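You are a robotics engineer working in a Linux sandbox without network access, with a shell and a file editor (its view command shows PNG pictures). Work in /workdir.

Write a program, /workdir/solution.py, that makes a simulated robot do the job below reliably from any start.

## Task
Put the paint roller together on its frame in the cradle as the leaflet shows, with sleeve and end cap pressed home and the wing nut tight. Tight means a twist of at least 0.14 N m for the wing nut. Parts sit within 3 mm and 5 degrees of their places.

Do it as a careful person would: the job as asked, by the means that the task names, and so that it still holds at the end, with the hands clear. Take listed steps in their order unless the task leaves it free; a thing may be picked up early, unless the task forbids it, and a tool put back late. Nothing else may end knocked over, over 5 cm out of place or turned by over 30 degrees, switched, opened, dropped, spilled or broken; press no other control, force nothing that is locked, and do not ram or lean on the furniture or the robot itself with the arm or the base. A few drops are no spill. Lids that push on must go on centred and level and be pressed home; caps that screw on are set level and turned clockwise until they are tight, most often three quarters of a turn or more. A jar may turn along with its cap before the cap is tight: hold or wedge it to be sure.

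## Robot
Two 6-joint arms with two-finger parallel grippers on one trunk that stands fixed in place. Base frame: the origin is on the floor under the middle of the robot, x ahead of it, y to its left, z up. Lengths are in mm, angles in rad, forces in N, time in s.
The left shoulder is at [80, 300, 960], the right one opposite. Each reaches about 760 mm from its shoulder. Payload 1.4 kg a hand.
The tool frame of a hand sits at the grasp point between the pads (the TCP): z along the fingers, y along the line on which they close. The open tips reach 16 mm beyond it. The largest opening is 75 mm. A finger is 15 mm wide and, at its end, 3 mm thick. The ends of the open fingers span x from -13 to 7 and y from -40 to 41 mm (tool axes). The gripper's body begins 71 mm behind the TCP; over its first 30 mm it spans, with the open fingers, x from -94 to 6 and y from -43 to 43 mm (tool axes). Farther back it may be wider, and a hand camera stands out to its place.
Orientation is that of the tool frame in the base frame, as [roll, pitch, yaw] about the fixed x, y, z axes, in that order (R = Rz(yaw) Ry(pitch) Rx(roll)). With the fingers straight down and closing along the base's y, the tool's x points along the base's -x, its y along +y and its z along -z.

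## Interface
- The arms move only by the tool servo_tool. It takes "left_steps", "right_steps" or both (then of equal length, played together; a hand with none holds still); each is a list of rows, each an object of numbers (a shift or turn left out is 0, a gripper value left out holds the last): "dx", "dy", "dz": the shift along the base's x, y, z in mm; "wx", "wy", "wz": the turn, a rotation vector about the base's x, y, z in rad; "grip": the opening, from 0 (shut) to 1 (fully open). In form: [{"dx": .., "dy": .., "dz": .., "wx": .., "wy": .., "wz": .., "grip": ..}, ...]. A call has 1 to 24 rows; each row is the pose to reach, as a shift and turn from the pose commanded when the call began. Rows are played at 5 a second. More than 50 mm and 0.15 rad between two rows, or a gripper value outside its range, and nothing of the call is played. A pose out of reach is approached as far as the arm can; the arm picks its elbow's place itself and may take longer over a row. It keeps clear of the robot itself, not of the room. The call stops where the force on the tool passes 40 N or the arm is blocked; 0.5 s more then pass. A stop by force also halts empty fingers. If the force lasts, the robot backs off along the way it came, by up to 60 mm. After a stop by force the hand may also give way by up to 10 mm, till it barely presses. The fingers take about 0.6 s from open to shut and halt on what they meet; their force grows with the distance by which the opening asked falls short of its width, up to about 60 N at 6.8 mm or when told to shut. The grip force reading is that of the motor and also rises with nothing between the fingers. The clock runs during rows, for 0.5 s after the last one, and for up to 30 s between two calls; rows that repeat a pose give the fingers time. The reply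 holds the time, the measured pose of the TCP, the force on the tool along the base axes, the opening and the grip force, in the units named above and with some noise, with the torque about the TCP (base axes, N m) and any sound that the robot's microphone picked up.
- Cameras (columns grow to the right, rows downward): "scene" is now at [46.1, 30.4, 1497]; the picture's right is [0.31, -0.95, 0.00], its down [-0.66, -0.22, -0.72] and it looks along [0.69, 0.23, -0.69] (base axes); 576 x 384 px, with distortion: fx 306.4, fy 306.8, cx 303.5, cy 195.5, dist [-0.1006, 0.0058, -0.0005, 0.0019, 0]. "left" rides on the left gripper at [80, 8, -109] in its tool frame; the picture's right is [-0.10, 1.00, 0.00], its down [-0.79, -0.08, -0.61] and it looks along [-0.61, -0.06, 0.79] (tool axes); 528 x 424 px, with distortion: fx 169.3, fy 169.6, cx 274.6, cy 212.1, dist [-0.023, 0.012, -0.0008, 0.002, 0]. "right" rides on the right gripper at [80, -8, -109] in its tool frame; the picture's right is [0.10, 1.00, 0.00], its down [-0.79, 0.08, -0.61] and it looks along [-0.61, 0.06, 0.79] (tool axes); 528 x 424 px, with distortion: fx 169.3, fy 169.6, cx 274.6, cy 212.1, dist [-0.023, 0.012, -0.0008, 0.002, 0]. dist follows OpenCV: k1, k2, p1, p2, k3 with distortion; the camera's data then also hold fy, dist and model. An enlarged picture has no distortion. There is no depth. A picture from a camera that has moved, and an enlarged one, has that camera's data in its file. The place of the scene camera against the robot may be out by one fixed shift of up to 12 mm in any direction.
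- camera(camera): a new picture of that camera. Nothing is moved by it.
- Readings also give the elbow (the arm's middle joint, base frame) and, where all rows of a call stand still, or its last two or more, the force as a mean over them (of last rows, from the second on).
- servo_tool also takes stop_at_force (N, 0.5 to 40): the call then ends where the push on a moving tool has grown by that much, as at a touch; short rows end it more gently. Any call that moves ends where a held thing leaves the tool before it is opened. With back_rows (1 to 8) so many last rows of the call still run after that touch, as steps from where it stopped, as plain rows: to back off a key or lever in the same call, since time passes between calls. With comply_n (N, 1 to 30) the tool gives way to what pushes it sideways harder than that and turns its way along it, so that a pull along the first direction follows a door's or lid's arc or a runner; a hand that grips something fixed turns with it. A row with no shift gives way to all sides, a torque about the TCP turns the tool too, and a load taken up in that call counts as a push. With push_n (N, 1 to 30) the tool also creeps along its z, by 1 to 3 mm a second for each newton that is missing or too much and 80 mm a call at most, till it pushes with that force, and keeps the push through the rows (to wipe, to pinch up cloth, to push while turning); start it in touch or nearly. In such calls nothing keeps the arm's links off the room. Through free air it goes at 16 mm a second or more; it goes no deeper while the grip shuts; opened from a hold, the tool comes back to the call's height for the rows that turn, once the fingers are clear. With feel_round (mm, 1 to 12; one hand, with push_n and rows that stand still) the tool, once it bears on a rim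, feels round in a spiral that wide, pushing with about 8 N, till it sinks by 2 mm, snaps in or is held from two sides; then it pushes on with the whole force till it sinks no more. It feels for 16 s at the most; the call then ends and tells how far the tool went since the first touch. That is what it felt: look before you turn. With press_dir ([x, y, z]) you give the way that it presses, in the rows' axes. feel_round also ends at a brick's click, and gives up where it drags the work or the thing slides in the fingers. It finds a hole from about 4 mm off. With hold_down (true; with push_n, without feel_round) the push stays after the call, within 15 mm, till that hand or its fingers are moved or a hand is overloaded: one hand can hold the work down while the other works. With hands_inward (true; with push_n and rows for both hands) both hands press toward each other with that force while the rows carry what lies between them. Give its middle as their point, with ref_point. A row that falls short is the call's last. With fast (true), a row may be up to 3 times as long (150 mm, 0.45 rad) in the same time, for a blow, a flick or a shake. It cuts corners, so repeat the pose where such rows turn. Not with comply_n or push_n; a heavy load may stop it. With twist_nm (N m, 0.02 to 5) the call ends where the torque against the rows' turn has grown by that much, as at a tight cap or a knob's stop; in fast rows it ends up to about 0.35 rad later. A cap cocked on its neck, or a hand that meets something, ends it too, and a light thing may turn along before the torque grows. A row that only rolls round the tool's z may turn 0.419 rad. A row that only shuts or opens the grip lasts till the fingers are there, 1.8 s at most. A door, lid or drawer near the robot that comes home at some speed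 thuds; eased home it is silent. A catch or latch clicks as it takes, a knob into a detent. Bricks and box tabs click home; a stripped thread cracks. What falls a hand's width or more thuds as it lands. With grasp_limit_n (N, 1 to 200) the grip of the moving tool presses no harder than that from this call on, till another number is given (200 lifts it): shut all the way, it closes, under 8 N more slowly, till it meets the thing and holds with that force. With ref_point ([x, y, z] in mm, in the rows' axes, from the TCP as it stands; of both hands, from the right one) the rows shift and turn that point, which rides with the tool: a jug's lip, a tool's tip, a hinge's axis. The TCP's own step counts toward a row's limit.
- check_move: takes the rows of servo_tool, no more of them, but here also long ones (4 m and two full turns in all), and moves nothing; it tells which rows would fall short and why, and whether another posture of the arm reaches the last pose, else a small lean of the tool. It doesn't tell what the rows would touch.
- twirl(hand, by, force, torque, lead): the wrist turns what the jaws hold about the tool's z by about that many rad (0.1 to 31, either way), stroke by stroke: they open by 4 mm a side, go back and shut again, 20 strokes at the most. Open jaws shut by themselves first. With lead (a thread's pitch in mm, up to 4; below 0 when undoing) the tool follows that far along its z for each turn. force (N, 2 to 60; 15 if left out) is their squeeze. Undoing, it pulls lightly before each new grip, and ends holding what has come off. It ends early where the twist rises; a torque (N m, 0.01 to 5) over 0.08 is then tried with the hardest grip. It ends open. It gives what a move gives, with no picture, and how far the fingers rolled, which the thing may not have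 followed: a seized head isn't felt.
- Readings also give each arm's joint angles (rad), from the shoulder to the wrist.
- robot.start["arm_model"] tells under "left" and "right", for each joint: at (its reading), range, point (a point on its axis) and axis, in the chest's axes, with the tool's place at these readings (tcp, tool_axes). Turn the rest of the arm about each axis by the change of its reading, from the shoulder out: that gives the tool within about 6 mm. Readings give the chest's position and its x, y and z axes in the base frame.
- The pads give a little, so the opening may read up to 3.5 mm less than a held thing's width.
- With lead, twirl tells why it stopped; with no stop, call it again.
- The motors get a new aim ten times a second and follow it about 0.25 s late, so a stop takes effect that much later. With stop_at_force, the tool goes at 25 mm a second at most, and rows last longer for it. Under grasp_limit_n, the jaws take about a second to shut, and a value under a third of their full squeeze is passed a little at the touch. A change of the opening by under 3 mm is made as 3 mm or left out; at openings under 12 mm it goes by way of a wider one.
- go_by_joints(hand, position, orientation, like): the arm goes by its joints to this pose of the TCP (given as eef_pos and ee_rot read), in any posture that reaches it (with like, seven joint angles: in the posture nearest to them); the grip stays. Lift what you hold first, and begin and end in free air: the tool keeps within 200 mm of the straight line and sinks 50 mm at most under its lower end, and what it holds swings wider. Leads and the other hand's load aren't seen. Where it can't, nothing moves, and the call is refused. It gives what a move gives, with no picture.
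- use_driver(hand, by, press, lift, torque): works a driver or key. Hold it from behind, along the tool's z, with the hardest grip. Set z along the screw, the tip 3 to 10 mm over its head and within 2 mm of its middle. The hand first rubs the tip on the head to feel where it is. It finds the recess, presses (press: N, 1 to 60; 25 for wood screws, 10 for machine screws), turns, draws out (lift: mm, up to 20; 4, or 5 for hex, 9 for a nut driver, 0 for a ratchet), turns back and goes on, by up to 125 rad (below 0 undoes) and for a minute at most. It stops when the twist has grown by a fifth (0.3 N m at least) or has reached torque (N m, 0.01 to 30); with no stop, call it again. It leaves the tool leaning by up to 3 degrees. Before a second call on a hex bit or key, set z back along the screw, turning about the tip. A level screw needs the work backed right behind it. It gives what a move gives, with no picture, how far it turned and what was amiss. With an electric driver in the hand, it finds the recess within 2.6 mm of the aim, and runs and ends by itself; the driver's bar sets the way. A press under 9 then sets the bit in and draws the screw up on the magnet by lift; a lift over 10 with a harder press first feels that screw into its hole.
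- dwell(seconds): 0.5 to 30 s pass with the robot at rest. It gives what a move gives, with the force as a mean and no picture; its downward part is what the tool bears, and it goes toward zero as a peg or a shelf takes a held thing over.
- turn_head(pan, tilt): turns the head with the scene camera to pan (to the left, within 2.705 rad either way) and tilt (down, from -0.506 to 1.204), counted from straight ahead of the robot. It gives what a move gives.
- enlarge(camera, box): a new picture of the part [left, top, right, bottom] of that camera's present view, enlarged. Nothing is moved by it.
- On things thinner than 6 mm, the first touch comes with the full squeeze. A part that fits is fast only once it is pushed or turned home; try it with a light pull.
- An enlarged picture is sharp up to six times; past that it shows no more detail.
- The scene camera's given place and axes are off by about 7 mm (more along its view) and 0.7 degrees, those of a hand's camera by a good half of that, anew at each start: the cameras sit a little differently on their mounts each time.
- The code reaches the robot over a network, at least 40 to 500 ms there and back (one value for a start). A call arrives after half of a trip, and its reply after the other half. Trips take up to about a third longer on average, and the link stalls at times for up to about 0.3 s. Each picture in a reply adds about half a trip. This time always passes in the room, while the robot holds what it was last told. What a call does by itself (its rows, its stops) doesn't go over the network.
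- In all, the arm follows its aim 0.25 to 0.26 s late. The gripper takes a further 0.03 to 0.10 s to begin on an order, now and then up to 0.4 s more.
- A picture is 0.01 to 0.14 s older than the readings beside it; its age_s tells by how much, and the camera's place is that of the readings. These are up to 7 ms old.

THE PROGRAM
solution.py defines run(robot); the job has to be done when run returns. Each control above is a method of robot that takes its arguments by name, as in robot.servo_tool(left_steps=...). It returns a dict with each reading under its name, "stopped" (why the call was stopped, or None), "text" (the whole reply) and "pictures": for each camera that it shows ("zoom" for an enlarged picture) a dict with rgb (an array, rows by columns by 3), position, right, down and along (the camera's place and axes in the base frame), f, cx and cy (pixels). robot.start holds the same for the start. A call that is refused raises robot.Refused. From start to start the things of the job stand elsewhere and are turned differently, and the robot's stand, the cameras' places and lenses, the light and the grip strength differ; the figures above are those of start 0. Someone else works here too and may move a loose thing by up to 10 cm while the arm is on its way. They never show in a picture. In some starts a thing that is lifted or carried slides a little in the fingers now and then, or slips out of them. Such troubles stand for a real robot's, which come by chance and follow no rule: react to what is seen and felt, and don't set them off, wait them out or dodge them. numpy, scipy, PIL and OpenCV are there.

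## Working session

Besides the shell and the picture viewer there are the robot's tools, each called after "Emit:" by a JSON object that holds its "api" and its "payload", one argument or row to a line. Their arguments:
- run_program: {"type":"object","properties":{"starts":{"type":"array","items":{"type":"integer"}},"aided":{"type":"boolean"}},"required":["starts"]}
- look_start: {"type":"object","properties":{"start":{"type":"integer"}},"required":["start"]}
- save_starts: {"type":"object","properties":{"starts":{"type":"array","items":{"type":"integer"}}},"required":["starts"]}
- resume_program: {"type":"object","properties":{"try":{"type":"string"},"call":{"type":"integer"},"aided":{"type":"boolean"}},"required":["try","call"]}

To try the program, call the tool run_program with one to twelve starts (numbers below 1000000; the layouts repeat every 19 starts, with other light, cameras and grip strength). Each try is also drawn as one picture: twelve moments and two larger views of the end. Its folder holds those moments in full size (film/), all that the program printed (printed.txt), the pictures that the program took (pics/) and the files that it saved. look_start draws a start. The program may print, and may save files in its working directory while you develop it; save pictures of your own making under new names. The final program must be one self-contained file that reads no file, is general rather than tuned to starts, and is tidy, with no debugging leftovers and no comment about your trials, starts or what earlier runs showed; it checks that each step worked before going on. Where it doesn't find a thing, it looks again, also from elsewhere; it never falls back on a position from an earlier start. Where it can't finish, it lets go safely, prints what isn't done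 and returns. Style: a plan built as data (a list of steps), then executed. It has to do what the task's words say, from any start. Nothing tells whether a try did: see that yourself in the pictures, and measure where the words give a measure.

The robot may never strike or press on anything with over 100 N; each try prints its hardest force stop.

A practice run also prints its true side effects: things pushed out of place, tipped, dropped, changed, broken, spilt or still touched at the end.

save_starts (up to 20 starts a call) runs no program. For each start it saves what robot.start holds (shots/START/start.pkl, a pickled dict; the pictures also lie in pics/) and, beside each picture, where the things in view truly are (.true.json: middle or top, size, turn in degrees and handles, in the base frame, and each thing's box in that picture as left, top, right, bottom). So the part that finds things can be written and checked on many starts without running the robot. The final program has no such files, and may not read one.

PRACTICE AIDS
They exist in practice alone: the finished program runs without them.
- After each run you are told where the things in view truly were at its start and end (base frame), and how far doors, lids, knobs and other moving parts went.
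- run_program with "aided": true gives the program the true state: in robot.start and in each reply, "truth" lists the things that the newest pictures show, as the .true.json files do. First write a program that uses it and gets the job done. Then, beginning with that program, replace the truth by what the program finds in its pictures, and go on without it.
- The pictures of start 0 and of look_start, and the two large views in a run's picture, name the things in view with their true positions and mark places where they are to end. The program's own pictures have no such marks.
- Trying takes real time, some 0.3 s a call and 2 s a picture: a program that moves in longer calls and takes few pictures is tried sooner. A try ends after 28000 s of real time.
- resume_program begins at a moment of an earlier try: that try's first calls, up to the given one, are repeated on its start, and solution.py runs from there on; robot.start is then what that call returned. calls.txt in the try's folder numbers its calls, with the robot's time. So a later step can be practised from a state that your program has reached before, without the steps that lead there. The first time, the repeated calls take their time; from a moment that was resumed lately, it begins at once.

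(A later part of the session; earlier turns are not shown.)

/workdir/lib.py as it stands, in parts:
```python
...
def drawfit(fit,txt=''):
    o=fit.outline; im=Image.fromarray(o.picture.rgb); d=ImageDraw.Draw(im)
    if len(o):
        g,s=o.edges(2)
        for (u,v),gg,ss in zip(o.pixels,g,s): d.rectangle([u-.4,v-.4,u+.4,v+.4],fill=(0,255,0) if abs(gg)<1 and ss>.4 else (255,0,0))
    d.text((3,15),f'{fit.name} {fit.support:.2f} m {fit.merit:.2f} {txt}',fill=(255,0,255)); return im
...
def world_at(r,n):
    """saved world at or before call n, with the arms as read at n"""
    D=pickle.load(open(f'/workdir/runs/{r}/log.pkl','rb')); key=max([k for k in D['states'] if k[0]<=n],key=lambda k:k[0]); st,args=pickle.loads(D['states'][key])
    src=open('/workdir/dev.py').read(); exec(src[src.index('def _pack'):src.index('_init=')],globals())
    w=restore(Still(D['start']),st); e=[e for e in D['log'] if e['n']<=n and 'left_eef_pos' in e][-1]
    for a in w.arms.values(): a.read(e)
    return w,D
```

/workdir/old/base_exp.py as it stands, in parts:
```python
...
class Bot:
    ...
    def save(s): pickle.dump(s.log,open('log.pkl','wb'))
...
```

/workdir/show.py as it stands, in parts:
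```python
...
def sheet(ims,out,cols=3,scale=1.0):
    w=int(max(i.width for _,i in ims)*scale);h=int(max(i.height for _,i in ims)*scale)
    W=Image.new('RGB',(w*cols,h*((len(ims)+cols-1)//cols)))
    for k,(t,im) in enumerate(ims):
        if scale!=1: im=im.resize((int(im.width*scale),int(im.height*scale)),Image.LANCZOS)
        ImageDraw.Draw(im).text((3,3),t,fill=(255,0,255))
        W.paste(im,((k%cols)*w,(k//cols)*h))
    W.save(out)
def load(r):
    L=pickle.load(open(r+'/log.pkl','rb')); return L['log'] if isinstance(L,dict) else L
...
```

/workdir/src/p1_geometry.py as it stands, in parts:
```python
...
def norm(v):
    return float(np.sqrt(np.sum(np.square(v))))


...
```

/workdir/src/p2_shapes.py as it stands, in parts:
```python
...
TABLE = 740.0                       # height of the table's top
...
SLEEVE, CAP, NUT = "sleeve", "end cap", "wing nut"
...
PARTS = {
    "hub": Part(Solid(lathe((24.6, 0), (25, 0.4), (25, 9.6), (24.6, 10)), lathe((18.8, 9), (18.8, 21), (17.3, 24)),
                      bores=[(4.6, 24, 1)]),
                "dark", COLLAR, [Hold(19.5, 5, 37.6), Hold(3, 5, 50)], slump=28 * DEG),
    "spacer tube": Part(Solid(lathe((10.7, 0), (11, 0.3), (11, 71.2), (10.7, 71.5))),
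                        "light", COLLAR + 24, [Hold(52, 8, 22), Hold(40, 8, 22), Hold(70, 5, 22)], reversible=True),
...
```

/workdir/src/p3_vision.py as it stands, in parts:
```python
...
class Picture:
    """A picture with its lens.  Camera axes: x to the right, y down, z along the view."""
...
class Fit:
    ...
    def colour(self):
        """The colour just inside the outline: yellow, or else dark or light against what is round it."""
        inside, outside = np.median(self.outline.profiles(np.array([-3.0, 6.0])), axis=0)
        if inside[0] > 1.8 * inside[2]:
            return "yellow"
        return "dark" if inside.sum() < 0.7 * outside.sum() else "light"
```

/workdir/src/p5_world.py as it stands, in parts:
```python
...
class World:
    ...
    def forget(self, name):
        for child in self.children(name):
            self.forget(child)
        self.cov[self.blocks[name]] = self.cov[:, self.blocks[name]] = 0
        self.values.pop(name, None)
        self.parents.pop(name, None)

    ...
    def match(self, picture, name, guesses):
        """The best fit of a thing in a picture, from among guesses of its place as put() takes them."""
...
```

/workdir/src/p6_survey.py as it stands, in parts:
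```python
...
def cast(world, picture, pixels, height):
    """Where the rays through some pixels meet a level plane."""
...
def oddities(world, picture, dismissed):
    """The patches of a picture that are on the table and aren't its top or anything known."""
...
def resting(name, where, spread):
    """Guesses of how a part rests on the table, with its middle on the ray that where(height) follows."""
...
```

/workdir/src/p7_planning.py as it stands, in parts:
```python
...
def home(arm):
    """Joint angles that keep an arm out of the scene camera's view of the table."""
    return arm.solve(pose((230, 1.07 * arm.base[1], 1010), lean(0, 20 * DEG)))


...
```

Emit:
{"api": "run_program", "payload": {
  "starts": [20,22,23,24,25,26,31,32,33,35,36,37],
  "aided": true
}}

```text
start 20: the program ran to its end; ended at 1309 s after 772 calls; force stops 0; side effects: pr cap is still touched; picture: runs/046_start20/film.png
truly, at the start (base frame, mm): roller hub middle [501.0, 89.0, 752.0], turned 46.0 degrees; spacer tube middle [515.0, 360.0, 776.0], turned 132.0 degrees; brass bush middle [498.0, -17.0, 744.0], turned 103.0 degrees; roller sleeve middle [475.0, 237.0, 768.0], turned 65.0 degrees; roller end cap middle [539.0, -135.0, 753.0], turned -18.0 degrees; wing nut middle [384.0, -145.0, 749.0], turned 72.0 degrees; paint stirring stick middle [498.0, -590.0, 912.0], turned -93.0 degrees; roller frame middle [610.0, -7.0, 846.0], turned -90.0 degrees; paint roller leaflet middle [779.0, 137.0, 873.0], turned -92.0 degrees
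truly, at the end (base frame, mm): roller hub middle [610.0, 95.0, 805.0], turned 57.0 degrees; spacer tube middle [611.0, 95.0, 853.0], turned 103.0 degrees; brass bush middle [498.0, -17.0, 744.0], turned 103.0 degrees; roller sleeve middle [426.0, 105.0, 790.0], turned 74.0 degrees; wing nut middle [384.0, -145.0, 749.0], turned 72.0 degrees; paint stirring stick middle [498.0, -590.0, 912.0], turned -93.0 degrees
truly, parts that move: desk fan speed dial turns from 0 (shut) to 120 (open) degrees: 0 at the start, 0 to 0 on the way, 0 at the end; desk fan vanes turns from 0 (shut) to 180 (open) degrees: 0 at the start, 0 to 0 on the way, 0 at the end; top left paint counter drawer slides from 0 (shut) to 475 (open) mm: 0 at the start, 0 to 0 on the way, 0 at the end
find_top: stopped in row 6 (left hand): the held thing left the tool; the commanded pose is now the measured one
find_top: the end cap and the sleeve aren't where they should be
find_top: the end cap isn't seen
find_top: the end cap isn't seen
find_top: the end cap isn't seen
find_top: the end cap isn't seen
find_top: the end cap isn't seen
find_top: the end cap isn't seen
Not done: find_top
Not done: mount sleeve
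Not done: press sleeve
Not done: mount end cap
Not done: press end cap
Not done: mount bush
Not done: mount wing nut
Not done: tighten
Not done: inspect
calls 772 pics 405 clock 1308.8 real 1846

start 22: the program did not end by itself; ended at 1181 s after 688 calls; force stops 0; side effects: none; picture: runs/046_start22/film.png
truly, at the start (base frame, mm): roller hub middle [508.0, 154.0, 752.0], turned -104.0 degrees; spacer tube middle [478.0, 230.0, 776.0], turned -55.0 degrees; brass bush middle [495.0, -22.0, 744.0], turned 39.0 degrees; roller sleeve middle [620.0, 377.0, 768.0], turned 106.0 degrees; roller end cap middle [553.0, 252.0, 753.0], turned -20.0 degrees; wing nut middle [453.0, 65.0, 749.0], turned -125.0 degrees; paint stirring stick middle [498.0, -590.0, 912.0], turned -93.0 degrees; roller frame middle [610.0, -7.0, 846.0], turned -90.0 degrees; paint roller leaflet middle [795.0, 90.0, 873.0], turned -93.0 degrees
truly, at the end (base frame, mm): roller hub middle [610.0, 95.0, 805.0], turned -137.0 degrees; spacer tube middle [610.0, 95.0, 853.0], turned -87.0 degrees; brass bush middle [495.0, -22.0, 744.0], turned 39.0 degrees; roller sleeve middle [488.0, -195.0, 790.0], turned -135.0 degrees; roller end cap middle [459.0, 261.0, 762.0], turned -29.0 degrees; wing nut middle [453.0, 65.0, 749.0], turned -125.0 degrees; roller frame middle [610.0, -7.0, 846.0], turned -90.0 degrees; paint roller leaflet middle [795.0, 90.0, 873.0], turned -93.0 degrees
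truly, parts that move: desk fan speed dial turns from 0 (shut) to 120 (open) degrees: 0 at the start, 0 to 0 on the way, 0 at the end; desk fan vanes turns from 0 (shut) to 180 (open) degrees: 0 at the start, 0 to 0 on the way, 0 at the end; top left paint counter drawer slides from 0 (shut) to 475 (open) mm: 0 at the start, 0 to 0 on the way, 0 at the end
find_top: the end cap hasn't dropped into the sleeve
mount: stopped in row 10 (left hand): the held thing left the tool; the commanded pose is now the measured one
mount: the sleeve isn't seen
mount: the fingers missed the sleeve
mount: the sleeve isn't seen
mount: the sleeve isn't seen
mount: the sleeve isn't seen

start 23: the program ran to its end; ended at 1328 s after 726 calls; force stops 0; side effects: none; picture: runs/046_start23/film.png
truly, at the start (base frame, mm): roller hub middle [407.0, 146.0, 752.0], turned 66.0 degrees; spacer tube middle [540.0, 285.0, 776.0], turned -116.0 degrees; brass bush middle [415.0, -44.0, 744.0], turned -29.0 degrees; roller sleeve middle [401.0, 276.0, 768.0], turned -174.0 degrees; roller end cap middle [388.0, -121.0, 753.0], turned 49.0 degrees; wing nut middle [460.0, -130.0, 749.0], turned -175.0 degrees; roller frame middle [560.0, 43.0, 846.0], turned -90.0 degrees; paint stirring stick middle [448.0, -540.0, 912.0], turned -93.0 degrees; desk fan speed dial middle [687.0, -442.0, 957.0], turned to 0.0 degrees (shut 0.0, open 120.0); top left paint counter drawer middle [576.0, -560.0, 779.0], slid to 0.0 (shut 0.0, open 475.0); desk fan middle [753.0, -418.0, 1109.0], turned -70.0 degrees; paint roller leaflet middle [772.0, 64.0, 873.0], turned -89.0 degrees
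truly, at the end (base frame, mm): roller hub middle [560.0, 146.0, 805.0], turned 60.0 degrees; spacer tube middle [560.0, 146.0, 853.0], turned -132.0 degrees; brass bush middle [560.0, 146.0, 920.0], turned -7.0 degrees; roller sleeve middle [560.0, 146.0, 853.0], turned -115.0 degrees; roller end cap middle [560.0, 146.0, 902.0], turned 8.0 degrees; wing nut middle [560.0, 145.0, 936.0], turned 131.0 degrees; paint stirring stick middle [448.0, -540.0, 912.0], turned -93.0 degrees
truly, parts that move: desk fan speed dial turns from 0 (shut) to 120 (open) degrees: 0 at the start, 0 to 0 on the way, 0 at the end; top left paint counter drawer slides from 0 (shut) to 475 (open) mm: 0 at the start, 0 to 0 on the way, 0 at the end
mount: the end cap isn't down on the axle
The roller is assembled and its wing nut is tight.
calls 726 pics 266 clock 1325.1 real 1856

start 24: the program ran to its end; ended at 2364 s after 1436 calls; force stops 0; side effects: none; picture: runs/046_start24/film.png
truly, at the start (base frame, mm): roller hub middle [542.0, 243.0, 752.0], turned -74.0 degrees; spacer tube middle [555.0, 123.0, 776.0], turned -132.0 degrees; brass bush middle [493.0, -376.0, 744.0], turned 124.0 degrees; roller sleeve middle [690.0, -32.0, 768.0], turned 166.0 degrees; roller end cap middle [478.0, -168.0, 753.0], turned -143.0 degrees; wing nut middle [508.0, -291.0, 749.0], turned 107.0 degrees; roller frame middle [610.0, -157.0, 846.0], turned -90.0 degrees
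truly, at the end (base frame, mm): roller hub middle [610.0, -55.0, 805.0], turned -134.0 degrees; brass bush middle [610.0, -55.0, 920.0], turned -64.0 degrees; roller sleeve middle [610.0, -55.0, 853.0], turned 164.0 degrees; roller end cap middle [610.0, -55.0, 902.0], turned -126.0 degrees; wing nut middle [610.0, -55.0, 936.0], turned 116.0 degrees; roller frame middle [610.0, -157.0, 846.0], turned -90.0 degrees
truly, parts that move: desk fan speed dial turns from 0 (shut) to 120 (open) degrees: 0 at the start, 0 to 0 on the way, 0 at the end; top left paint counter drawer slides from 0 (shut) to 475 (open) mm: 0 at the start, 0 to 0 on the way, 0 at the end; second left paint counter drawer slides from 0 (shut) to 475 (open) mm: 0 at the start, 0 to 0 on the way, 0 at the end; desk fan vanes turns from 0 (shut) to 180 (open) degrees: 0 at the start, 0 to 0 on the way, 0 at the end
find_top: stopped in row 6 (left hand): the held thing left the tool; the commanded pose is now the measured one
find_top: the sleeve isn't where it was
mount: the end cap isn't seen in the hand
mount: the end cap isn't seen in the hand
mount: a place is out of the right arm's reach
mount: the bush isn't seen in the hand
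mount: a place is out of the right arm's reach
mount: the bush isn't seen in the hand
mount: the right forearm leant on something, up to 4 N
Not sure: the end cap is down, but wasn't heard to snap home
calls 1436 pics 415 clock 2361.4 real 2937

start 25: the program ran to its end; ended at 1397 s after 725 calls; force stops 0; side effects: none; picture: runs/046_start25/film.png
truly, at the start (base frame, mm): roller hub middle [554.0, 176.0, 752.0], turned 119.0 degrees; spacer tube middle [442.0, 204.0, 776.0], turned -82.0 degrees; brass bush middle [414.0, -190.0, 744.0], turned -79.0 degrees; roller sleeve middle [458.0, 338.0, 768.0], turned -130.0 degrees; roller end cap middle [468.0, -127.0, 753.0], turned -61.0 degrees; wing nut middle [461.0, 150.0, 749.0], turned -88.0 degrees; roller frame middle [560.0, -57.0, 846.0], turned -90.0 degrees; paint stirring stick middle [448.0, -640.0, 912.0], turned -93.0 degrees; desk fan speed dial middle [687.0, -542.0, 957.0], turned to 0.0 degrees (shut 0.0, open 120.0); top left paint counter drawer middle [576.0, -660.0, 779.0], slid to 0.0 (shut 0.0, open 475.0); paint roller leaflet middle [756.0, 76.0, 873.0], turned -97.0 degrees; desk fan middle [753.0, -518.0, 1109.0], turned -70.0 degrees
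truly, at the end (base frame, mm): roller hub middle [560.0, 46.0, 805.0], turned 65.0 degrees; spacer tube middle [561.0, 46.0, 853.0], turned -83.0 degrees; brass bush middle [560.0, 46.0, 920.0], turned -55.0 degrees; roller sleeve middle [560.0, 46.0, 853.0], turned 152.0 degrees; roller end cap middle [560.0, 46.0, 902.0], turned -13.0 degrees; wing nut middle [560.0, 45.0, 936.0], turned 59.0 degrees; paint stirring stick middle [448.0, -640.0, 912.0], turned -93.0 degrees; roller frame middle [560.0, -57.0, 846.0], turned -90.0 degrees
truly, parts that move: desk fan speed dial turns from 0 (shut) to 120 (open) degrees: 0 at the start, 0 to 0 on the way, 0 at the end; top left paint counter drawer slides from 0 (shut) to 475 (open) mm: 0 at the start, 0 to 0 on the way, 0 at the end
mount: the wing nut has moved
The roller is assembled and its wing nut is tight.
calls 725 pics 255 clock 1394.0 real 1847

start 26: the program ran to its end; ended at 1298 s after 819 calls; force stops 0; side effects: none; picture: runs/046_start26/film.png
truly, at the start (base frame, mm): roller hub middle [682.0, 114.0, 752.0], turned -96.0 degrees; spacer tube middle [556.0, 353.0, 776.0], turned 25.0 degrees; brass bush middle [538.0, 119.0, 744.0], turned -49.0 degrees; roller sleeve middle [559.0, 208.0, 768.0], turned 6.0 degrees; roller end cap middle [470.0, -165.0, 753.0], turned -28.0 degrees; wing nut middle [482.0, -9.0, 749.0], turned 116.0 degrees; roller frame middle [610.0, -57.0, 846.0], turned -90.0 degrees; paint stirring stick middle [498.0, -640.0, 912.0], turned -93.0 degrees; desk fan speed dial middle [737.0, -542.0, 957.0], turned to 0.0 degrees (shut 0.0, open 120.0); top left paint counter drawer middle [626.0, -660.0, 779.0], slid to 0.0 (shut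 0.0, open 475.0)
truly, at the end (base frame, mm): roller hub middle [610.0, 45.0, 805.0], turned -121.0 degrees; spacer tube middle [610.0, 45.0, 853.0], turned -11.0 degrees; brass bush middle [610.0, 45.0, 921.0], turned -59.0 degrees; roller sleeve middle [610.0, 45.0, 853.0], turned -94.0 degrees; roller end cap middle [610.0, 45.0, 903.0], turned -3.0 degrees; wing nut middle [610.0, 45.0, 936.0], turned 65.0 degrees; paint stirring stick middle [498.0, -640.0, 912.0], turned -93.0 degrees
truly, parts that move: desk fan speed dial turns from 0 (shut) to 120 (open) degrees: 0 at the start, 0 to 0 on the way, 0 at the end; top left paint counter drawer slides from 0 (shut) to 475 (open) mm: 0 at the start, 0 to 0 on the way, 0 at the end
mount: the wing nut isn't where it was
The roller is assembled and its wing nut is tight.
calls 819 pics 260 clock 1296.0 real 1869

start 31: the program ran to its end; ended at 1181 s after 685 calls; force stops 0; side effects: none; picture: runs/046_start31/film.png
truly, at the start (base frame, mm): roller hub middle [543.0, 191.0, 752.0], turned 159.0 degrees; spacer tube middle [405.0, -122.0, 776.0], turned -15.0 degrees; brass bush middle [584.0, 55.0, 744.0], turned -179.0 degrees; roller sleeve middle [347.0, 230.0, 768.0], turned 1.0 degrees; roller end cap middle [379.0, 57.0, 753.0], turned -82.0 degrees; wing nut middle [358.0, 136.0, 749.0], turned 97.0 degrees; roller frame middle [510.0, -7.0, 846.0], turned -90.0 degrees; paint stirring stick middle [398.0, -590.0, 912.0], turned -93.0 degrees; paint roller leaflet middle [737.0, 64.0, 873.0], turned -83.0 degrees; desk fan speed dial middle [637.0, -492.0, 957.0], turned to 0.0 degrees (shut 0.0, open 120.0); top left paint counter drawer middle [526.0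, -610.0, 779.0], slid to 0.0 (shut 0.0, open 475.0)
truly, at the end (base frame, mm): roller hub middle [510.0, 96.0, 805.0], turned 175.0 degrees; spacer tube middle [510.0, 96.0, 853.0], turned -5.0 degrees; brass bush middle [510.0, 96.0, 920.0], turned 163.0 degrees; roller sleeve middle [510.0, 96.0, 853.0], turned 155.0 degrees; roller end cap middle [510.0, 96.0, 902.0], turned -108.0 degrees; wing nut middle [510.0, 95.0, 936.0], turned 64.0 degrees; paint stirring stick middle [398.0, -590.0, 912.0], turned -93.0 degrees; roller frame middle [510.0, -7.0, 846.0], turned -90.0 degrees
truly, parts that move: desk fan speed dial turns from 0 (shut) to 120 (open) degrees: 0 at the start, 0 to 0 on the way, 0 at the end; top left paint counter drawer slides from 0 (shut) to 475 (open) mm: 0 at the start, 0 to 0 on the way, 0 at the end
The roller is assembled and its wing nut is tight.
calls 685 pics 239 clock 1178.9 real 1732

start 32: the program ran to its end; ended at 1395 s after 815 calls; force stops 0; side effects: none; picture: runs/046_start32/film.png
truly, at the start (base frame, mm): roller hub middle [324.0, -154.0, 752.0], turned 106.0 degrees; spacer tube middle [589.0, 93.0, 776.0], turned -59.0 degrees; brass bush middle [413.0, -57.0, 744.0], turned 25.0 degrees; roller sleeve middle [461.0, 225.0, 768.0], turned -79.0 degrees; roller end cap middle [343.0, -35.0, 753.0], turned 61.0 degrees; wing nut middle [464.0, -387.0, 749.0], turned 142.0 degrees; roller frame middle [510.0, -157.0, 846.0], turned -90.0 degrees; desk fan speed dial middle [637.0, -642.0, 957.0], turned to 0.0 degrees (shut 0.0, open 120.0); paint stirring stick middle [398.0, -740.0, 912.0], turned -93.0 degrees
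truly, at the end (base frame, mm): roller hub middle [510.0, -55.0, 805.0], turned 125.0 degrees; brass bush middle [510.0, -55.0, 921.0], turned 32.0 degrees; roller sleeve middle [510.0, -55.0, 853.0], turned 135.0 degrees; roller end cap middle [510.0, -55.0, 903.0], turned 52.0 degrees; wing nut middle [510.0, -55.0, 936.0], turned 120.0 degrees; roller frame middle [510.0, -157.0, 846.0], turned -90.0 degrees
truly, parts that move: desk fan speed dial turns from 0 (shut) to 120 (open) degrees: 0 at the start, 0 to 0 on the way, 0 at the end; top left paint counter drawer slides from 0 (shut) to 475 (open) mm: 0 at the start, 0 to 0 on the way, 0 at the end; desk fan vanes turns from 0 (shut) to 180 (open) degrees: 0 at the start, 0 to 0 on the way, 0 at the end; second left paint counter drawer slides from 0 (shut) to 475 (open) mm: 0 at the start, 0 to 0 on the way, 0 at the end
The roller is assembled and its wing nut is tight.
calls 815 pics 259 clock 1392.4 real 1943

start 33: the program ran to its end; ended at 1165 s after 690 calls; force stops 0; side effects: none; picture: runs/046_start33/film.png
truly, at the start (base frame, mm): roller hub middle [389.0, 49.0, 752.0], turned 48.0 degrees; spacer tube middle [642.0, -48.0, 776.0], turned -101.0 degrees; brass bush middle [438.0, -251.0, 744.0], turned -134.0 degrees; roller sleeve middle [611.0, 156.0, 768.0], turned 36.0 degrees; roller end cap middle [494.0, 254.0, 753.0], turned -12.0 degrees; wing nut middle [508.0, 24.0, 749.0], turned 96.0 degrees; roller frame middle [560.0, -57.0, 846.0], turned -90.0 degrees; paint stirring stick middle [448.0, -640.0, 912.0], turned -93.0 degrees; desk fan speed dial middle [687.0, -542.0, 957.0], turned to 0.0 degrees (shut 0.0, open 120.0); top left paint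 counter drawer middle [576.0, -660.0, 779.0], slid to 0.0 (shut 0.0, open 475.0); desk fan middle [753.0, -518.0, 1109.0], turned -70.0 degrees
truly, at the end (base frame, mm): roller hub middle [560.0, 46.0, 805.0], turned 60.0 degrees; spacer tube middle [561.0, 46.0, 853.0], turned -35.0 degrees; brass bush middle [560.0, 46.0, 920.0], turned -106.0 degrees; roller sleeve middle [560.0, 46.0, 853.0], turned -126.0 degrees; roller end cap middle [560.0, 46.0, 902.0], turned -56.0 degrees; wing nut middle [560.0, 45.0, 936.0], turned 65.0 degrees; paint stirring stick middle [448.0, -640.0, 912.0], turned -93.0 degrees; roller frame middle [560.0, -57.0, 846.0], turned -90.0 degrees
truly, parts that move: desk fan speed dial turns from 0 (shut) to 120 (open) degrees: 0 at the start, 0 to 0 on the way, 0 at the end; top left paint counter drawer slides from 0 (shut) to 475 (open) mm: 0 at the start, 0 to 0 on the way, 0 at the end; second left paint counter drawer slides from 0 (shut) to 475 (open) mm: 0 at the start, 0 to 0 on the way, 0 at the end
The roller is assembled and its wing nut is tight.
calls 690 pics 242 clock 1162.5 real 1782

start 35: the program ran to its end; ended at 1240 s after 708 calls; force stops 0; side effects: none; picture: runs/046_start35/film.png
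truly, at the start (base frame, mm): roller hub middle [515.0, 165.0, 752.0], turned 7.0 degrees; spacer tube middle [473.0, 47.0, 776.0], turned -159.0 degrees; brass bush middle [430.0, -159.0, 744.0], turned -15.0 degrees; roller sleeve middle [635.0, 95.0, 768.0], turned 95.0 degrees; roller end cap middle [382.0, 4.0, 753.0], turned -61.0 degrees; wing nut middle [522.0, -322.0, 749.0], turned -177.0 degrees; roller frame middle [560.0, -107.0, 846.0], turned -90.0 degrees; desk fan speed dial middle [687.0, -592.0, 957.0], turned to 0.0 degrees (shut 0.0, open 120.0)
truly, at the end (base frame, mm): roller hub middle [560.0, -5.0, 805.0], turned -8.0 degrees; spacer tube middle [560.0, -5.0, 853.0], turned -176.0 degrees; brass bush middle [560.0, -5.0, 920.0], turned 4.0 degrees; roller sleeve middle [560.0, -5.0, 853.0], turned 138.0 degrees; roller end cap middle [560.0, -5.0, 902.0], turned -94.0 degrees; wing nut middle [560.0, -5.0, 936.0], turned 120.0 degrees; roller frame middle [560.0, -107.0, 846.0], turned -90.0 degrees; paint stirring stick middle [448.0, -690.0, 912.0], turned -93.0 degrees
truly, parts that move: desk fan speed dial turns from 0 (shut) to 120 (open) degrees: 0 at the start, 0 to 0 on the way, 0 at the end; top left paint counter drawer slides from 0 (shut) to 475 (open) mm: 0 at the start, 0 to 0 on the way, 0 at the end; desk fan vanes turns from 0 (shut) to 180 (open) degrees: 0 at the start, 0 to 0 on the way, 0 at the end; second left paint counter drawer slides from 0 (shut) to 475 (open) mm: 0 at the start, 0 to 0 on the way, 0 at the end
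The roller is assembled and its wing nut is tight.
calls 708 pics 246 clock 1237.8 real 1823

start 36: the program ran to its end; ended at 1050 s after 661 calls; force stops 0; side effects: none; picture: runs/046_start36/film.png
truly, at the start (base frame, mm): roller hub middle [417.0, -4.0, 752.0], turned -169.0 degrees; spacer tube middle [546.0, 75.0, 776.0], turned -155.0 degrees; brass bush middle [487.0, -270.0, 744.0], turned 93.0 degrees; roller sleeve middle [433.0, 278.0, 768.0], turned -114.0 degrees; roller end cap middle [367.0, -128.0, 753.0], turned 56.0 degrees; wing nut middle [451.0, -173.0, 749.0], turned 119.0 degrees; roller frame middle [560.0, -107.0, 846.0], turned -90.0 degrees; desk fan speed dial middle [687.0, -592.0, 957.0], turned to 0.0 degrees (shut 0.0, open 120.0); paint roller leaflet middle [777.0, 106.0, 873.0], turned -82.0 degrees
truly, at the end (base frame, mm): roller hub middle [560.0, -4.0, 805.0], turned -157.0 degrees; spacer tube middle [560.0, -4.0, 853.0], turned -142.0 degrees; brass bush middle [560.0, -4.0, 920.0], turned 117.0 degrees; roller sleeve middle [560.0, -4.0, 853.0], turned -119.0 degrees; roller end cap middle [560.0, -4.0, 902.0], turned 101.0 degrees; wing nut middle [560.0, -5.0, 936.0], turned 58.0 degrees; roller frame middle [560.0, -107.0, 846.0], turned -90.0 degrees; paint stirring stick middle [448.0, -690.0, 912.0], turned -93.0 degrees
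truly, parts that move: desk fan speed dial turns from 0 (shut) to 120 (open) degrees: 0 at the start, 0 to 0 on the way, 0 at the end; top left paint counter drawer slides from 0 (shut) to 475 (open) mm: 0 at the start, 0 to 0 on the way, 0 at the end
The roller is assembled and its wing nut is tight.
calls 661 pics 241 clock 1048.5 real 1570

start 37: the program ran to its end; ended at 1129 s after 721 calls; force stops 0; side effects: none; picture: runs/046_start37/film.png
truly, at the start (base frame, mm): roller hub middle [421.0, 61.0, 752.0], turned -132.0 degrees; spacer tube middle [695.0, 302.0, 776.0], turned 4.0 degrees; brass bush middle [372.0, 150.0, 744.0], turned -66.0 degrees; roller sleeve middle [517.0, 163.0, 768.0], turned 171.0 degrees; roller end cap middle [402.0, -225.0, 753.0], turned 148.0 degrees; wing nut middle [478.0, -47.0, 749.0], turned 45.0 degrees; roller frame middle [560.0, -107.0, 846.0], turned -90.0 degrees; paint stirring stick middle [448.0, -690.0, 912.0], turned -93.0 degrees; desk fan speed dial middle [687.0, -592.0, 957.0], turned to 0.0 degrees (shut 0.0, open 120.0)
truly, at the end (base frame, mm): roller hub middle [561.0, -5.0, 805.0], turned -151.0 degrees; spacer tube middle [561.0, -5.0, 853.0], turned -28.0 degrees; brass bush middle [561.0, -5.0, 920.0], turned -95.0 degrees; roller sleeve middle [561.0, -5.0, 853.0], turned 47.0 degrees; roller end cap middle [561.0, -5.0, 902.0], turned 157.0 degrees; wing nut middle [560.0, -5.0, 936.0], turned 120.0 degrees; roller frame middle [560.0, -107.0, 846.0], turned -90.0 degrees; paint stirring stick middle [448.0, -690.0, 912.0], turned -93.0 degrees
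truly, parts that move: desk fan speed dial turns from 0 (shut) to 120 (open) degrees: 0 at the start, 0 to 0 on the way, 0 at the end
The roller is assembled and its wing nut is tight.
calls 721 pics 256 clock 1127.5 real 1661
```

```bash
cd /workdir; cp -r src old/src_1040; ls runs/046_start22; tail -5 runs/046_start22/printed.txt; tail -5 runs/046_start22/calls.txt; echo; sed -n '/> find_top/,$p' runs/046_start20/notes.txt | head -60 | cut -c1-170
```

```text
calls.txt
film
film.png
pics
printed.txt
solution.py
mount: the sleeve isn't seen
mount: the fingers missed the sleeve
mount: the sleeve isn't seen
mount: the sleeve isn't seen
mount: the sleeve isn't seen
684 1178.5 s servo_tool
685 1178.6 s camera
686 1179.0 s enlarge
687 1180.2 s enlarge
688 1181.1 s enlarge

[191 t274] > find_top ()
[191 t274] > stand (sleeve)
[191 t274] > survey ()
[194 t284] > survey ()
[195 t284]     choose = (l/60/136,T[426. 267. 768.],None)
[195 t284] > pick (sleeve,l/60/136,T[426. 267. 768.])
[207 t305] STOP stopped in row 6 (left hand): the held thing left the tool; the commanded pose is now the measured one
[207 t305] TROUBLE stopped in row 6 (left hand): the held thing left the tool; the commanded pose is now the measured one
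[207 t305] > recover ()
[211 t313] > find_top ()
[211 t313] > stand (sleeve)
[211 t313] > survey ()
[213 t313] > survey ()
[214 t313]     choose = (l/60/-56,T[516. 224. 768.],None)
[214 t313] > pick (sleeve,l/60/-56,T[516. 224. 768.])
[228 t335]    held [0.16 0.56 2.24 0.68 0.22 0.13] w 55.10
[228 t335] > set_down (sleeve,T[433. 115. 740.])
[237 t351] > survey ()
[240 t356] > survey ()
[241 t356]     choose = (r/24/28,T[ 538. -128.  740.],None)
[241 t356] > pick (end cap,r/24/28,T[ 538. -128.  740.])
[265 t389]    held [-1.27 -0.01  0.24 -0.04  0.02  0.11] w 43.20
[265 t389] > try_cap ()
[333 t461]   unseen sleeve right
[333 t461]   unseen sleeve right
[347 t478] HEARD thud, thud
[348 t478]   unseen sleeve right
[348 t478]   unseen sleeve right
[348 t478]   unseen end cap right
[348 t478]   unseen end cap right
[349 t478]   unseen sleeve left
[349 t478]   unseen sleeve left
[349 t478]   unseen end cap left
[349 t478]   unseen end cap left
[349 t478] TROUBLE the end cap and the sleeve aren't where they should be
[349 t478] > recover ()
[353 t492] > find_top ()
[353 t492] > stand (sleeve)
[353 t492] > survey ()
[354 t492]   unseen end cap scene
[355 t492]   unseen end cap scene
[355 t492]   unseen end cap scene
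[362 t492] > survey ()
[371 t492]   unseen end cap scene
[371 t492] > search (end cap)
[421 t626] TROUBLE the end cap isn't seen
[421 t626] > recover ()
[421 t626] > find_top ()
[421 t626] > stand (sleeve)
[421 t626] > survey ()
[429 t626] > survey ()
[438 t626]   unseen end cap scene
[438 t626] > search (end cap)
[489 t761] TROUBLE the end cap isn't seen
[489 t761] > recover ()
[489 t761] > find_top ()
[489 t761] > stand (sleeve)
[489 t761] > survey ()
[497 t761] > survey ()
[506 t761]   unseen end cap scene
```

View /workdir/runs/046_start22/film.png

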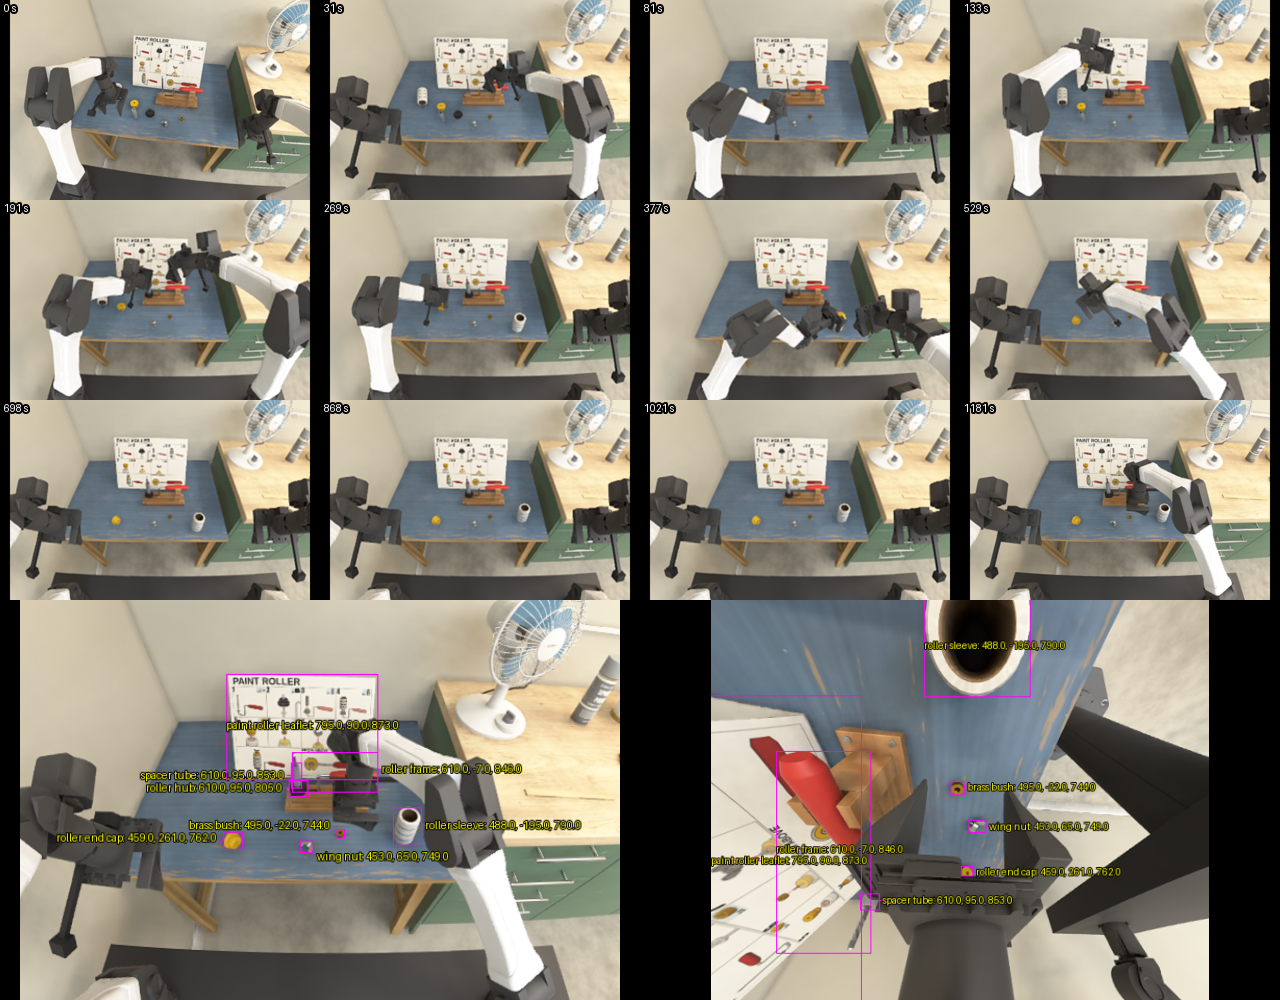

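```bash
cd /workdir && ls runs/046_start22/pics | wc -l; ls runs/046_start22/pics | tail -8; ls -la --time-style=full-iso runs/046_start22/ runs/046_start22/pics | tail -12; du -sh runs; df -h /workdir | tail -1; free -m; awk '{print $1,$2,$4}' runs/046_start22/calls.txt | sed -n '400,470p' | tr '\n' ';'
```

```text
722
742_right.json
742_right.png
743_zoom.json
743_zoom.png
744_zoom.json
744_zoom.png
745_zoom.json
745_zoom.png
-rw-r--r-- 1 agent agent    271 1970-01-01 00:00:00.000000000 +0000 737_right.json
-rw-r--r-- 1 agent agent 266499 1970-01-01 00:00:00.000000000 +0000 737_right.png
-rw-r--r-- 1 agent agent    194 1970-01-01 00:00:00.000000000 +0000 738_zoom.json
-rw-r--r-- 1 agent agent 293119 1970-01-01 00:00:00.000000000 +0000 738_zoom.png
-rw-r--r-- 1 agent agent    275 1970-01-01 00:00:00.000000000 +0000 742_right.json
-rw-r--r-- 1 agent agent 277867 1970-01-01 00:00:00.000000000 +0000 742_right.png
-rw-r--r-- 1 agent agent    199 1970-01-01 00:00:00.000000000 +0000 743_zoom.json
-rw-r--r-- 1 agent agent 243428 1970-01-01 00:00:00.000000000 +0000 743_zoom.png
-rw-r--r-- 1 agent agent    198 1970-01-01 00:00:00.000000000 +0000 744_zoom.json
-rw-r--r-- 1 agent agent 232382 1970-01-01 00:00:00.000000000 +0000 744_zoom.png
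-rw-r--r-- 1 agent agent    199 1970-01-01 00:00:00.000000000 +0000 745_zoom.json
-rw-r--r-- 1 agent agent 233824 1970-01-01 00:00:00.000000000 +0000 745_zoom.png
11G	runs
/dev/vda        252G   12G   70G  15% /
               total        used        free      shared  buff/cache   available
Mem:            3984         383        3483          13         357        3601
Swap:              0           0           0
400 640.7 enlarge;401 642.8 servo_tool;402 644.1 servo_tool;403 646.7 servo_tool;404 650.6 servo_tool;405 650.7 enlarge;406 651.2 enlarge;407 653.3 enlarge;408 663.4 servo_tool;409 663.5 enlarge;410 665.0 servo_tool;411 667.7 servo_tool;412 667.8 enlarge;413 669.3 servo_tool;414 670.6 servo_tool;415 670.7 enlarge;416 672.8 servo_tool;417 674.6 servo_tool;418 674.8 enlarge;419 677.0 servo_tool;420 677.1 enlarge;421 677.5 enlarge;422 679.8 servo_tool;423 681.0 servo_tool;424 682.3 servo_tool;425 684.3 servo_tool;426 685.5 servo_tool;427 687.4 servo_tool;428 689.1 servo_tool;429 691.9 servo_tool;430 692.1 enlarge;431 692.5 enlarge;432 693.5 enlarge;433 694.5 enlarge;434 695.3 enlarge;435 696.1 enlarge;436 696.9 enlarge;437 697.6 enlarge;438 698.4 enlarge;439 699.1 enlarge;440 704.4 servo_tool;441 704.5 camera;442 704.9 enlarge;443 705.6 enlarge;444 706.2 enlarge;445 707.1 enlarge;446 712.5 servo_tool;447 718.0 servo_tool;448 718.8 servo_tool;449 718.9 camera;450 719.4 enlarge;451 725.3 servo_tool;452 726.1 servo_tool;453 730.5 servo_tool;454 730.6 camera;455 731.0 enlarge;456 731.9 enlarge;457 736.9 servo_tool;458 742.4 servo_tool;459 742.5 camera;460 742.9 enlarge;461 748.8 servo_tool;462 754.0 servo_tool;463 754.1 camera;464 754.5 enlarge;465 755.9 enlarge;466 756.9 enlarge;467 758.3 enlarge;468 764.1 servo_tool;469 769.4 servo_tool;470 769.5 camera;
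```

View /workdir/v/m1.png

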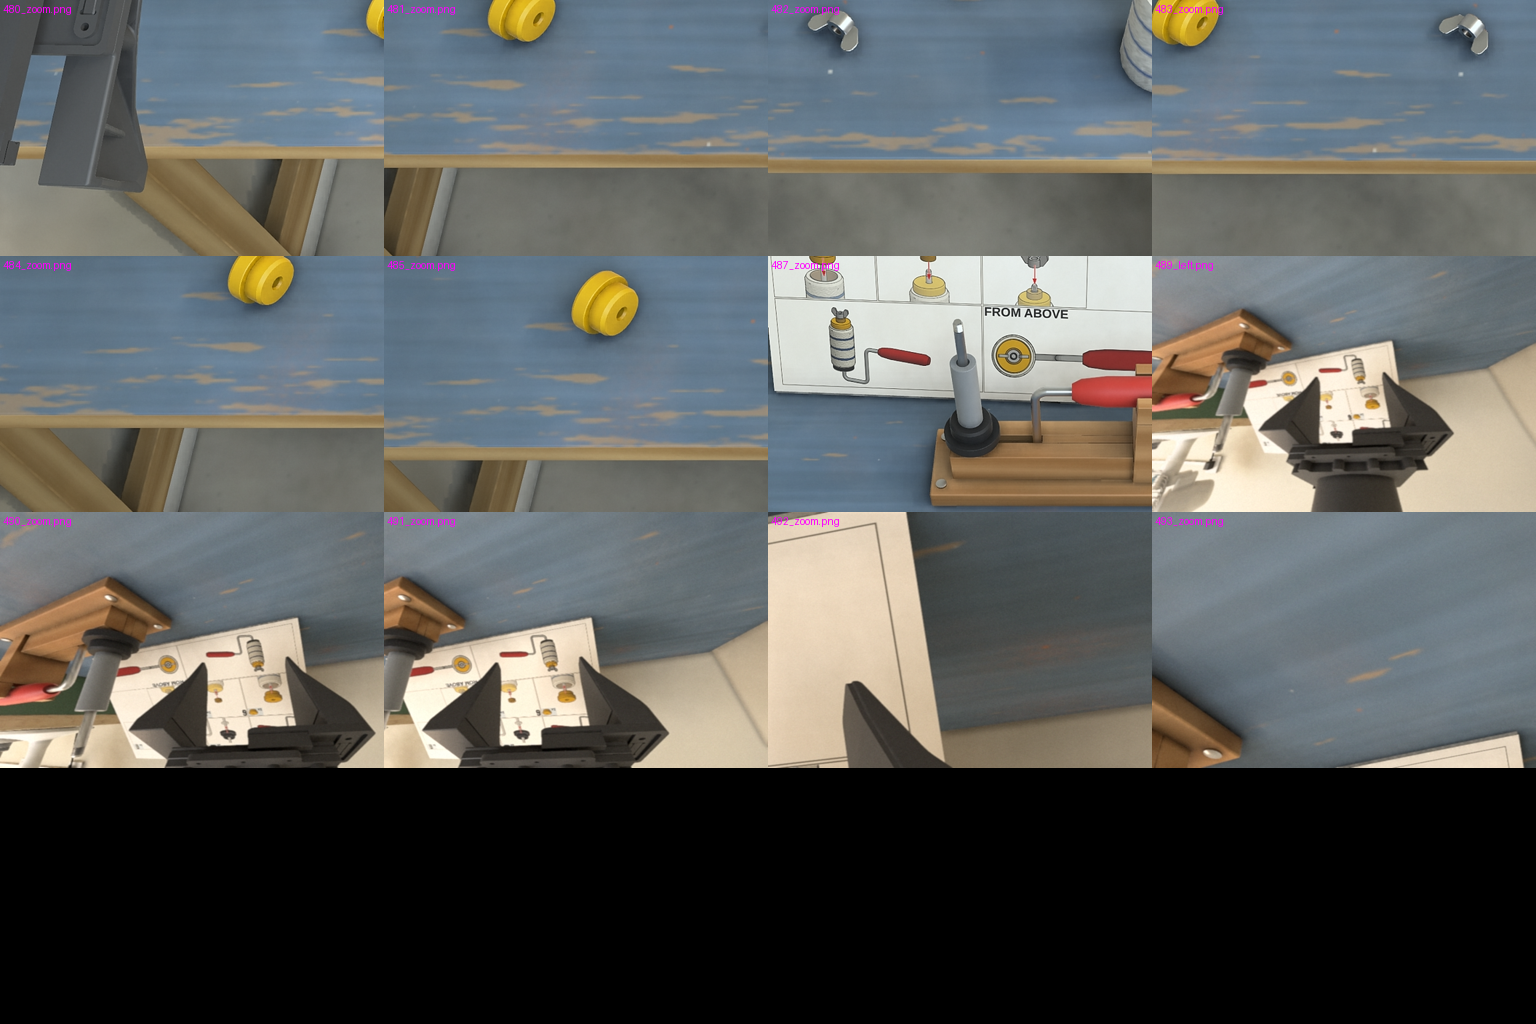

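```bash
cd /workdir && cat > pv.py <<'EOF'
import sys,glob
from PIL import Image, ImageDraw
r,a,b=sys.argv[1],int(sys.argv[2]),int(sys.argv[3]); cols=int(sys.argv[4]) if len(sys.argv)>4 else 4; w=1536//cols; h=w*2//3
fs=sorted(glob.glob(f'/workdir/runs/{r}/pics/*.png'),key=lambda f:int(f.split('/')[-1].split('_')[0]))
sel=[f for f in fs if a<=int(f.split('/')[-1].split('_')[0])<=b]
W=Image.new('RGB',(cols*w,-(-len(sel)//cols)*h))
for i,f in enumerate(sel):
    im=Image.open(f).resize((w,h)); ImageDraw.Draw(im).text((3,3),f.split('/')[-1],fill=(255,0,255)); W.paste(im,(i%cols*w,i//cols*h))
W.save('/workdir/v/m1.png')
EOF
python3 pv.py 046_start22 455 481 5; cat show.py | head -40
```

```text
"""show.py 'runs/012_*' 'tagregex or n1-n2,n3' out cols scale [slice]"""
import sys,pickle,re,glob
from PIL import Image, ImageDraw
def sheet(ims,out,cols=3,scale=1.0):
    w=int(max(i.width for _,i in ims)*scale);h=int(max(i.height for _,i in ims)*scale)
    W=Image.new('RGB',(w*cols,h*((len(ims)+cols-1)//cols)))
    for k,(t,im) in enumerate(ims):
        if scale!=1: im=im.resize((int(im.width*scale),int(im.height*scale)),Image.LANCZOS)
        ImageDraw.Draw(im).text((3,3),t,fill=(255,0,255))
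        W.paste(im,((k%cols)*w,(k//cols)*h))
    W.save(out)
def load(r):
    L=pickle.load(open(r+'/log.pkl','rb')); return L['log'] if isinstance(L,dict) else L
def drawn(r,e,marks=True):
    im=Image.fromarray(list(e['pictures'].values())[0]['rgb']); d=ImageDraw.Draw(im); t=f"{r.split('start')[-1]}: {e['n']} {e['tag']} {e['args']['camera']}"
    for f in e.get('fits',[]):
        t+=f"\n{f['name']} {f['support']:.2f} {f['merit']:.2f}"
        for (u,v),g in zip(f['px'],f['good']):
            if marks: d.rectangle([u-.5,v-.5,u+.5,v+.5],fill=(0,255,0) if g else (255,0,0))
    return t,im
if __name__=='__main__':
    sel=sys.argv[2]
    ok=(lambda e:any(int(p.split('-')[0])<=e['n']<=int(p.split('-')[-1]) for p in sel.split(','))) if sel[0].isdigit() else (lambda e:re.fullmatch(sel,e['tag']+' '+e['args']['camera']))
    a=sys.argv[6] if len(sys.argv)>6 else ':'
    ims=[drawn(r,e,len(sys.argv)<8) for r in sorted(glob.glob(sys.argv[1])) for e in eval('L[%s]'%a,dict(L=[e for e in load(r) if e['pictures'] and ok(e)]))]
    sheet(ims,sys.argv[3],int(sys.argv[4]),float(sys.argv[5]))
```

View /workdir/v/m1.png

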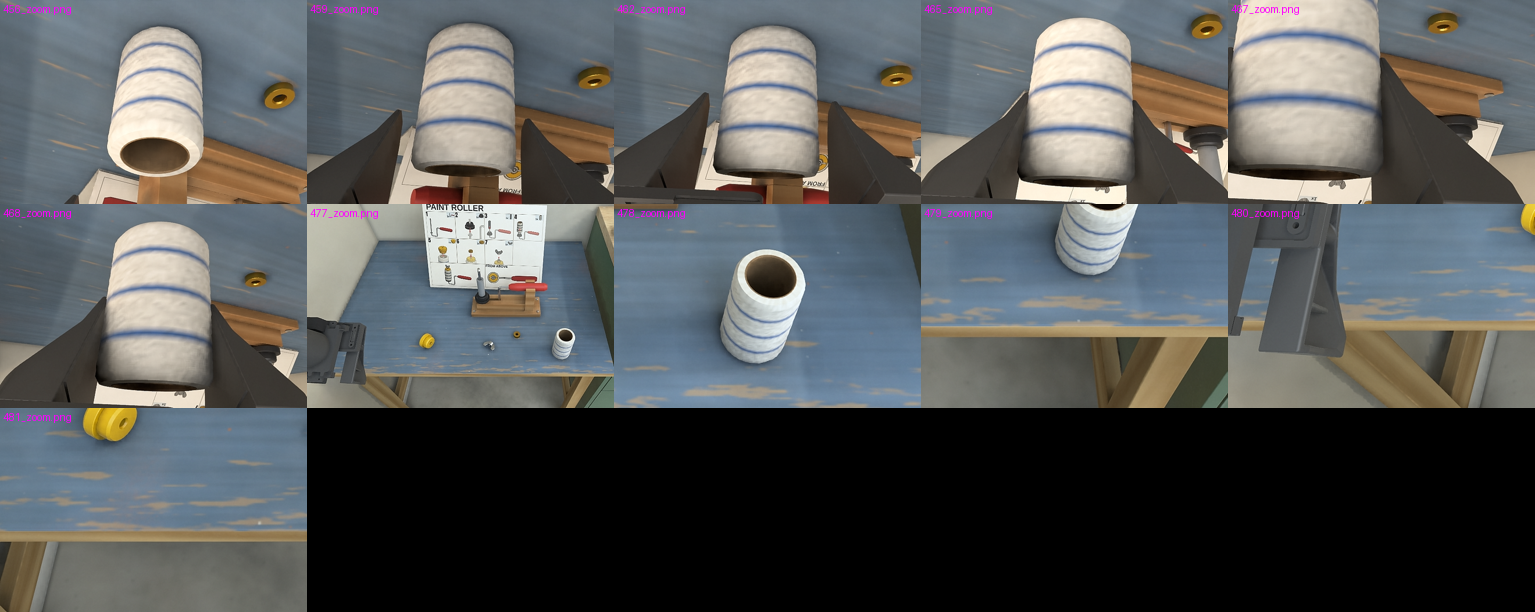

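```bash
cd /workdir && cat runs/046_start22/pics/478_zoom.json; echo; cat > t38.py <<'EOF'
from lib import *
def pic(r,n,cam):
    f=_g.glob(f'runs/{r}/pics/{n:03d}_*.json')[0]; d=json.load(open(f)); d['rgb']=np.array(Image.open(f[:-4]+'png').convert('RGB')); return Picture(cam,d)
if __name__=='__main__':
    w,D=world_at('044_start22',100)
    for h,a in w.arms.items(): a.q=home(a)
    for n in PARTS: w.forget(n)
    P=pic('046_start22',477,'scene'); Zm=pic('046_start22',478,'scene')
    B=oddities(w,P,[]); im=P.rgb.copy()
    for k,b in enumerate(B[:5]): im[b[:,1],b[:,0]]=[(255,0,0),(0,255,0),(0,0,255),(255,0,255),(0,255,255)][k]; print(k,len(b),b.mean(0),cast(w,P,b.mean(0),790),norm(np.ptp(cast(w,P,b,TABLE),axis=0)))
    b=[b for b in B if b.mean(0)[0]>440][0]; size=norm(np.ptp(cast(w,P,b,TABLE),axis=0))
    fit=w.match(Zm,SLEEVE,resting(SLEEVE,lambda h:cast(w,P,b.mean(0),h)[0],4+.06*size)); print(fit.merit,fit.support,fit.colour(),fit.nudge)
    sheet([('',Image.fromarray(im)),('',drawfit(fit))],'v/m1.png',2)
EOF
python3 t38.py
```

```text
{"position": [40.8, 0.1, 1482.6], "right": [0.001, -1.0, 0.0], "down": [-0.7948, -0.0008, -0.6069], "along": [0.6069, 0.0006, -0.7948], "f": 1783.6, "cx": -61.5, "cy": -38.1, "age_s": 0.043}Traceback (most recent call last):
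  File "/workdir/t38.py", line 8, in <module>
    P=pic('046_start22',477,'scene'); Zm=pic('046_start22',478,'scene')
  File "/workdir/t38.py", line 3, in pic
    f=_g.glob(f'runs/{r}/pics/{n:03d}_*.json')[0]; d=json.load(open(f)); d['rgb']=np.array(Image.open(f[:-4]+'png').convert('RGB')); return Picture(cam,d)
      ^^
NameError: name '_g' is not defined
```

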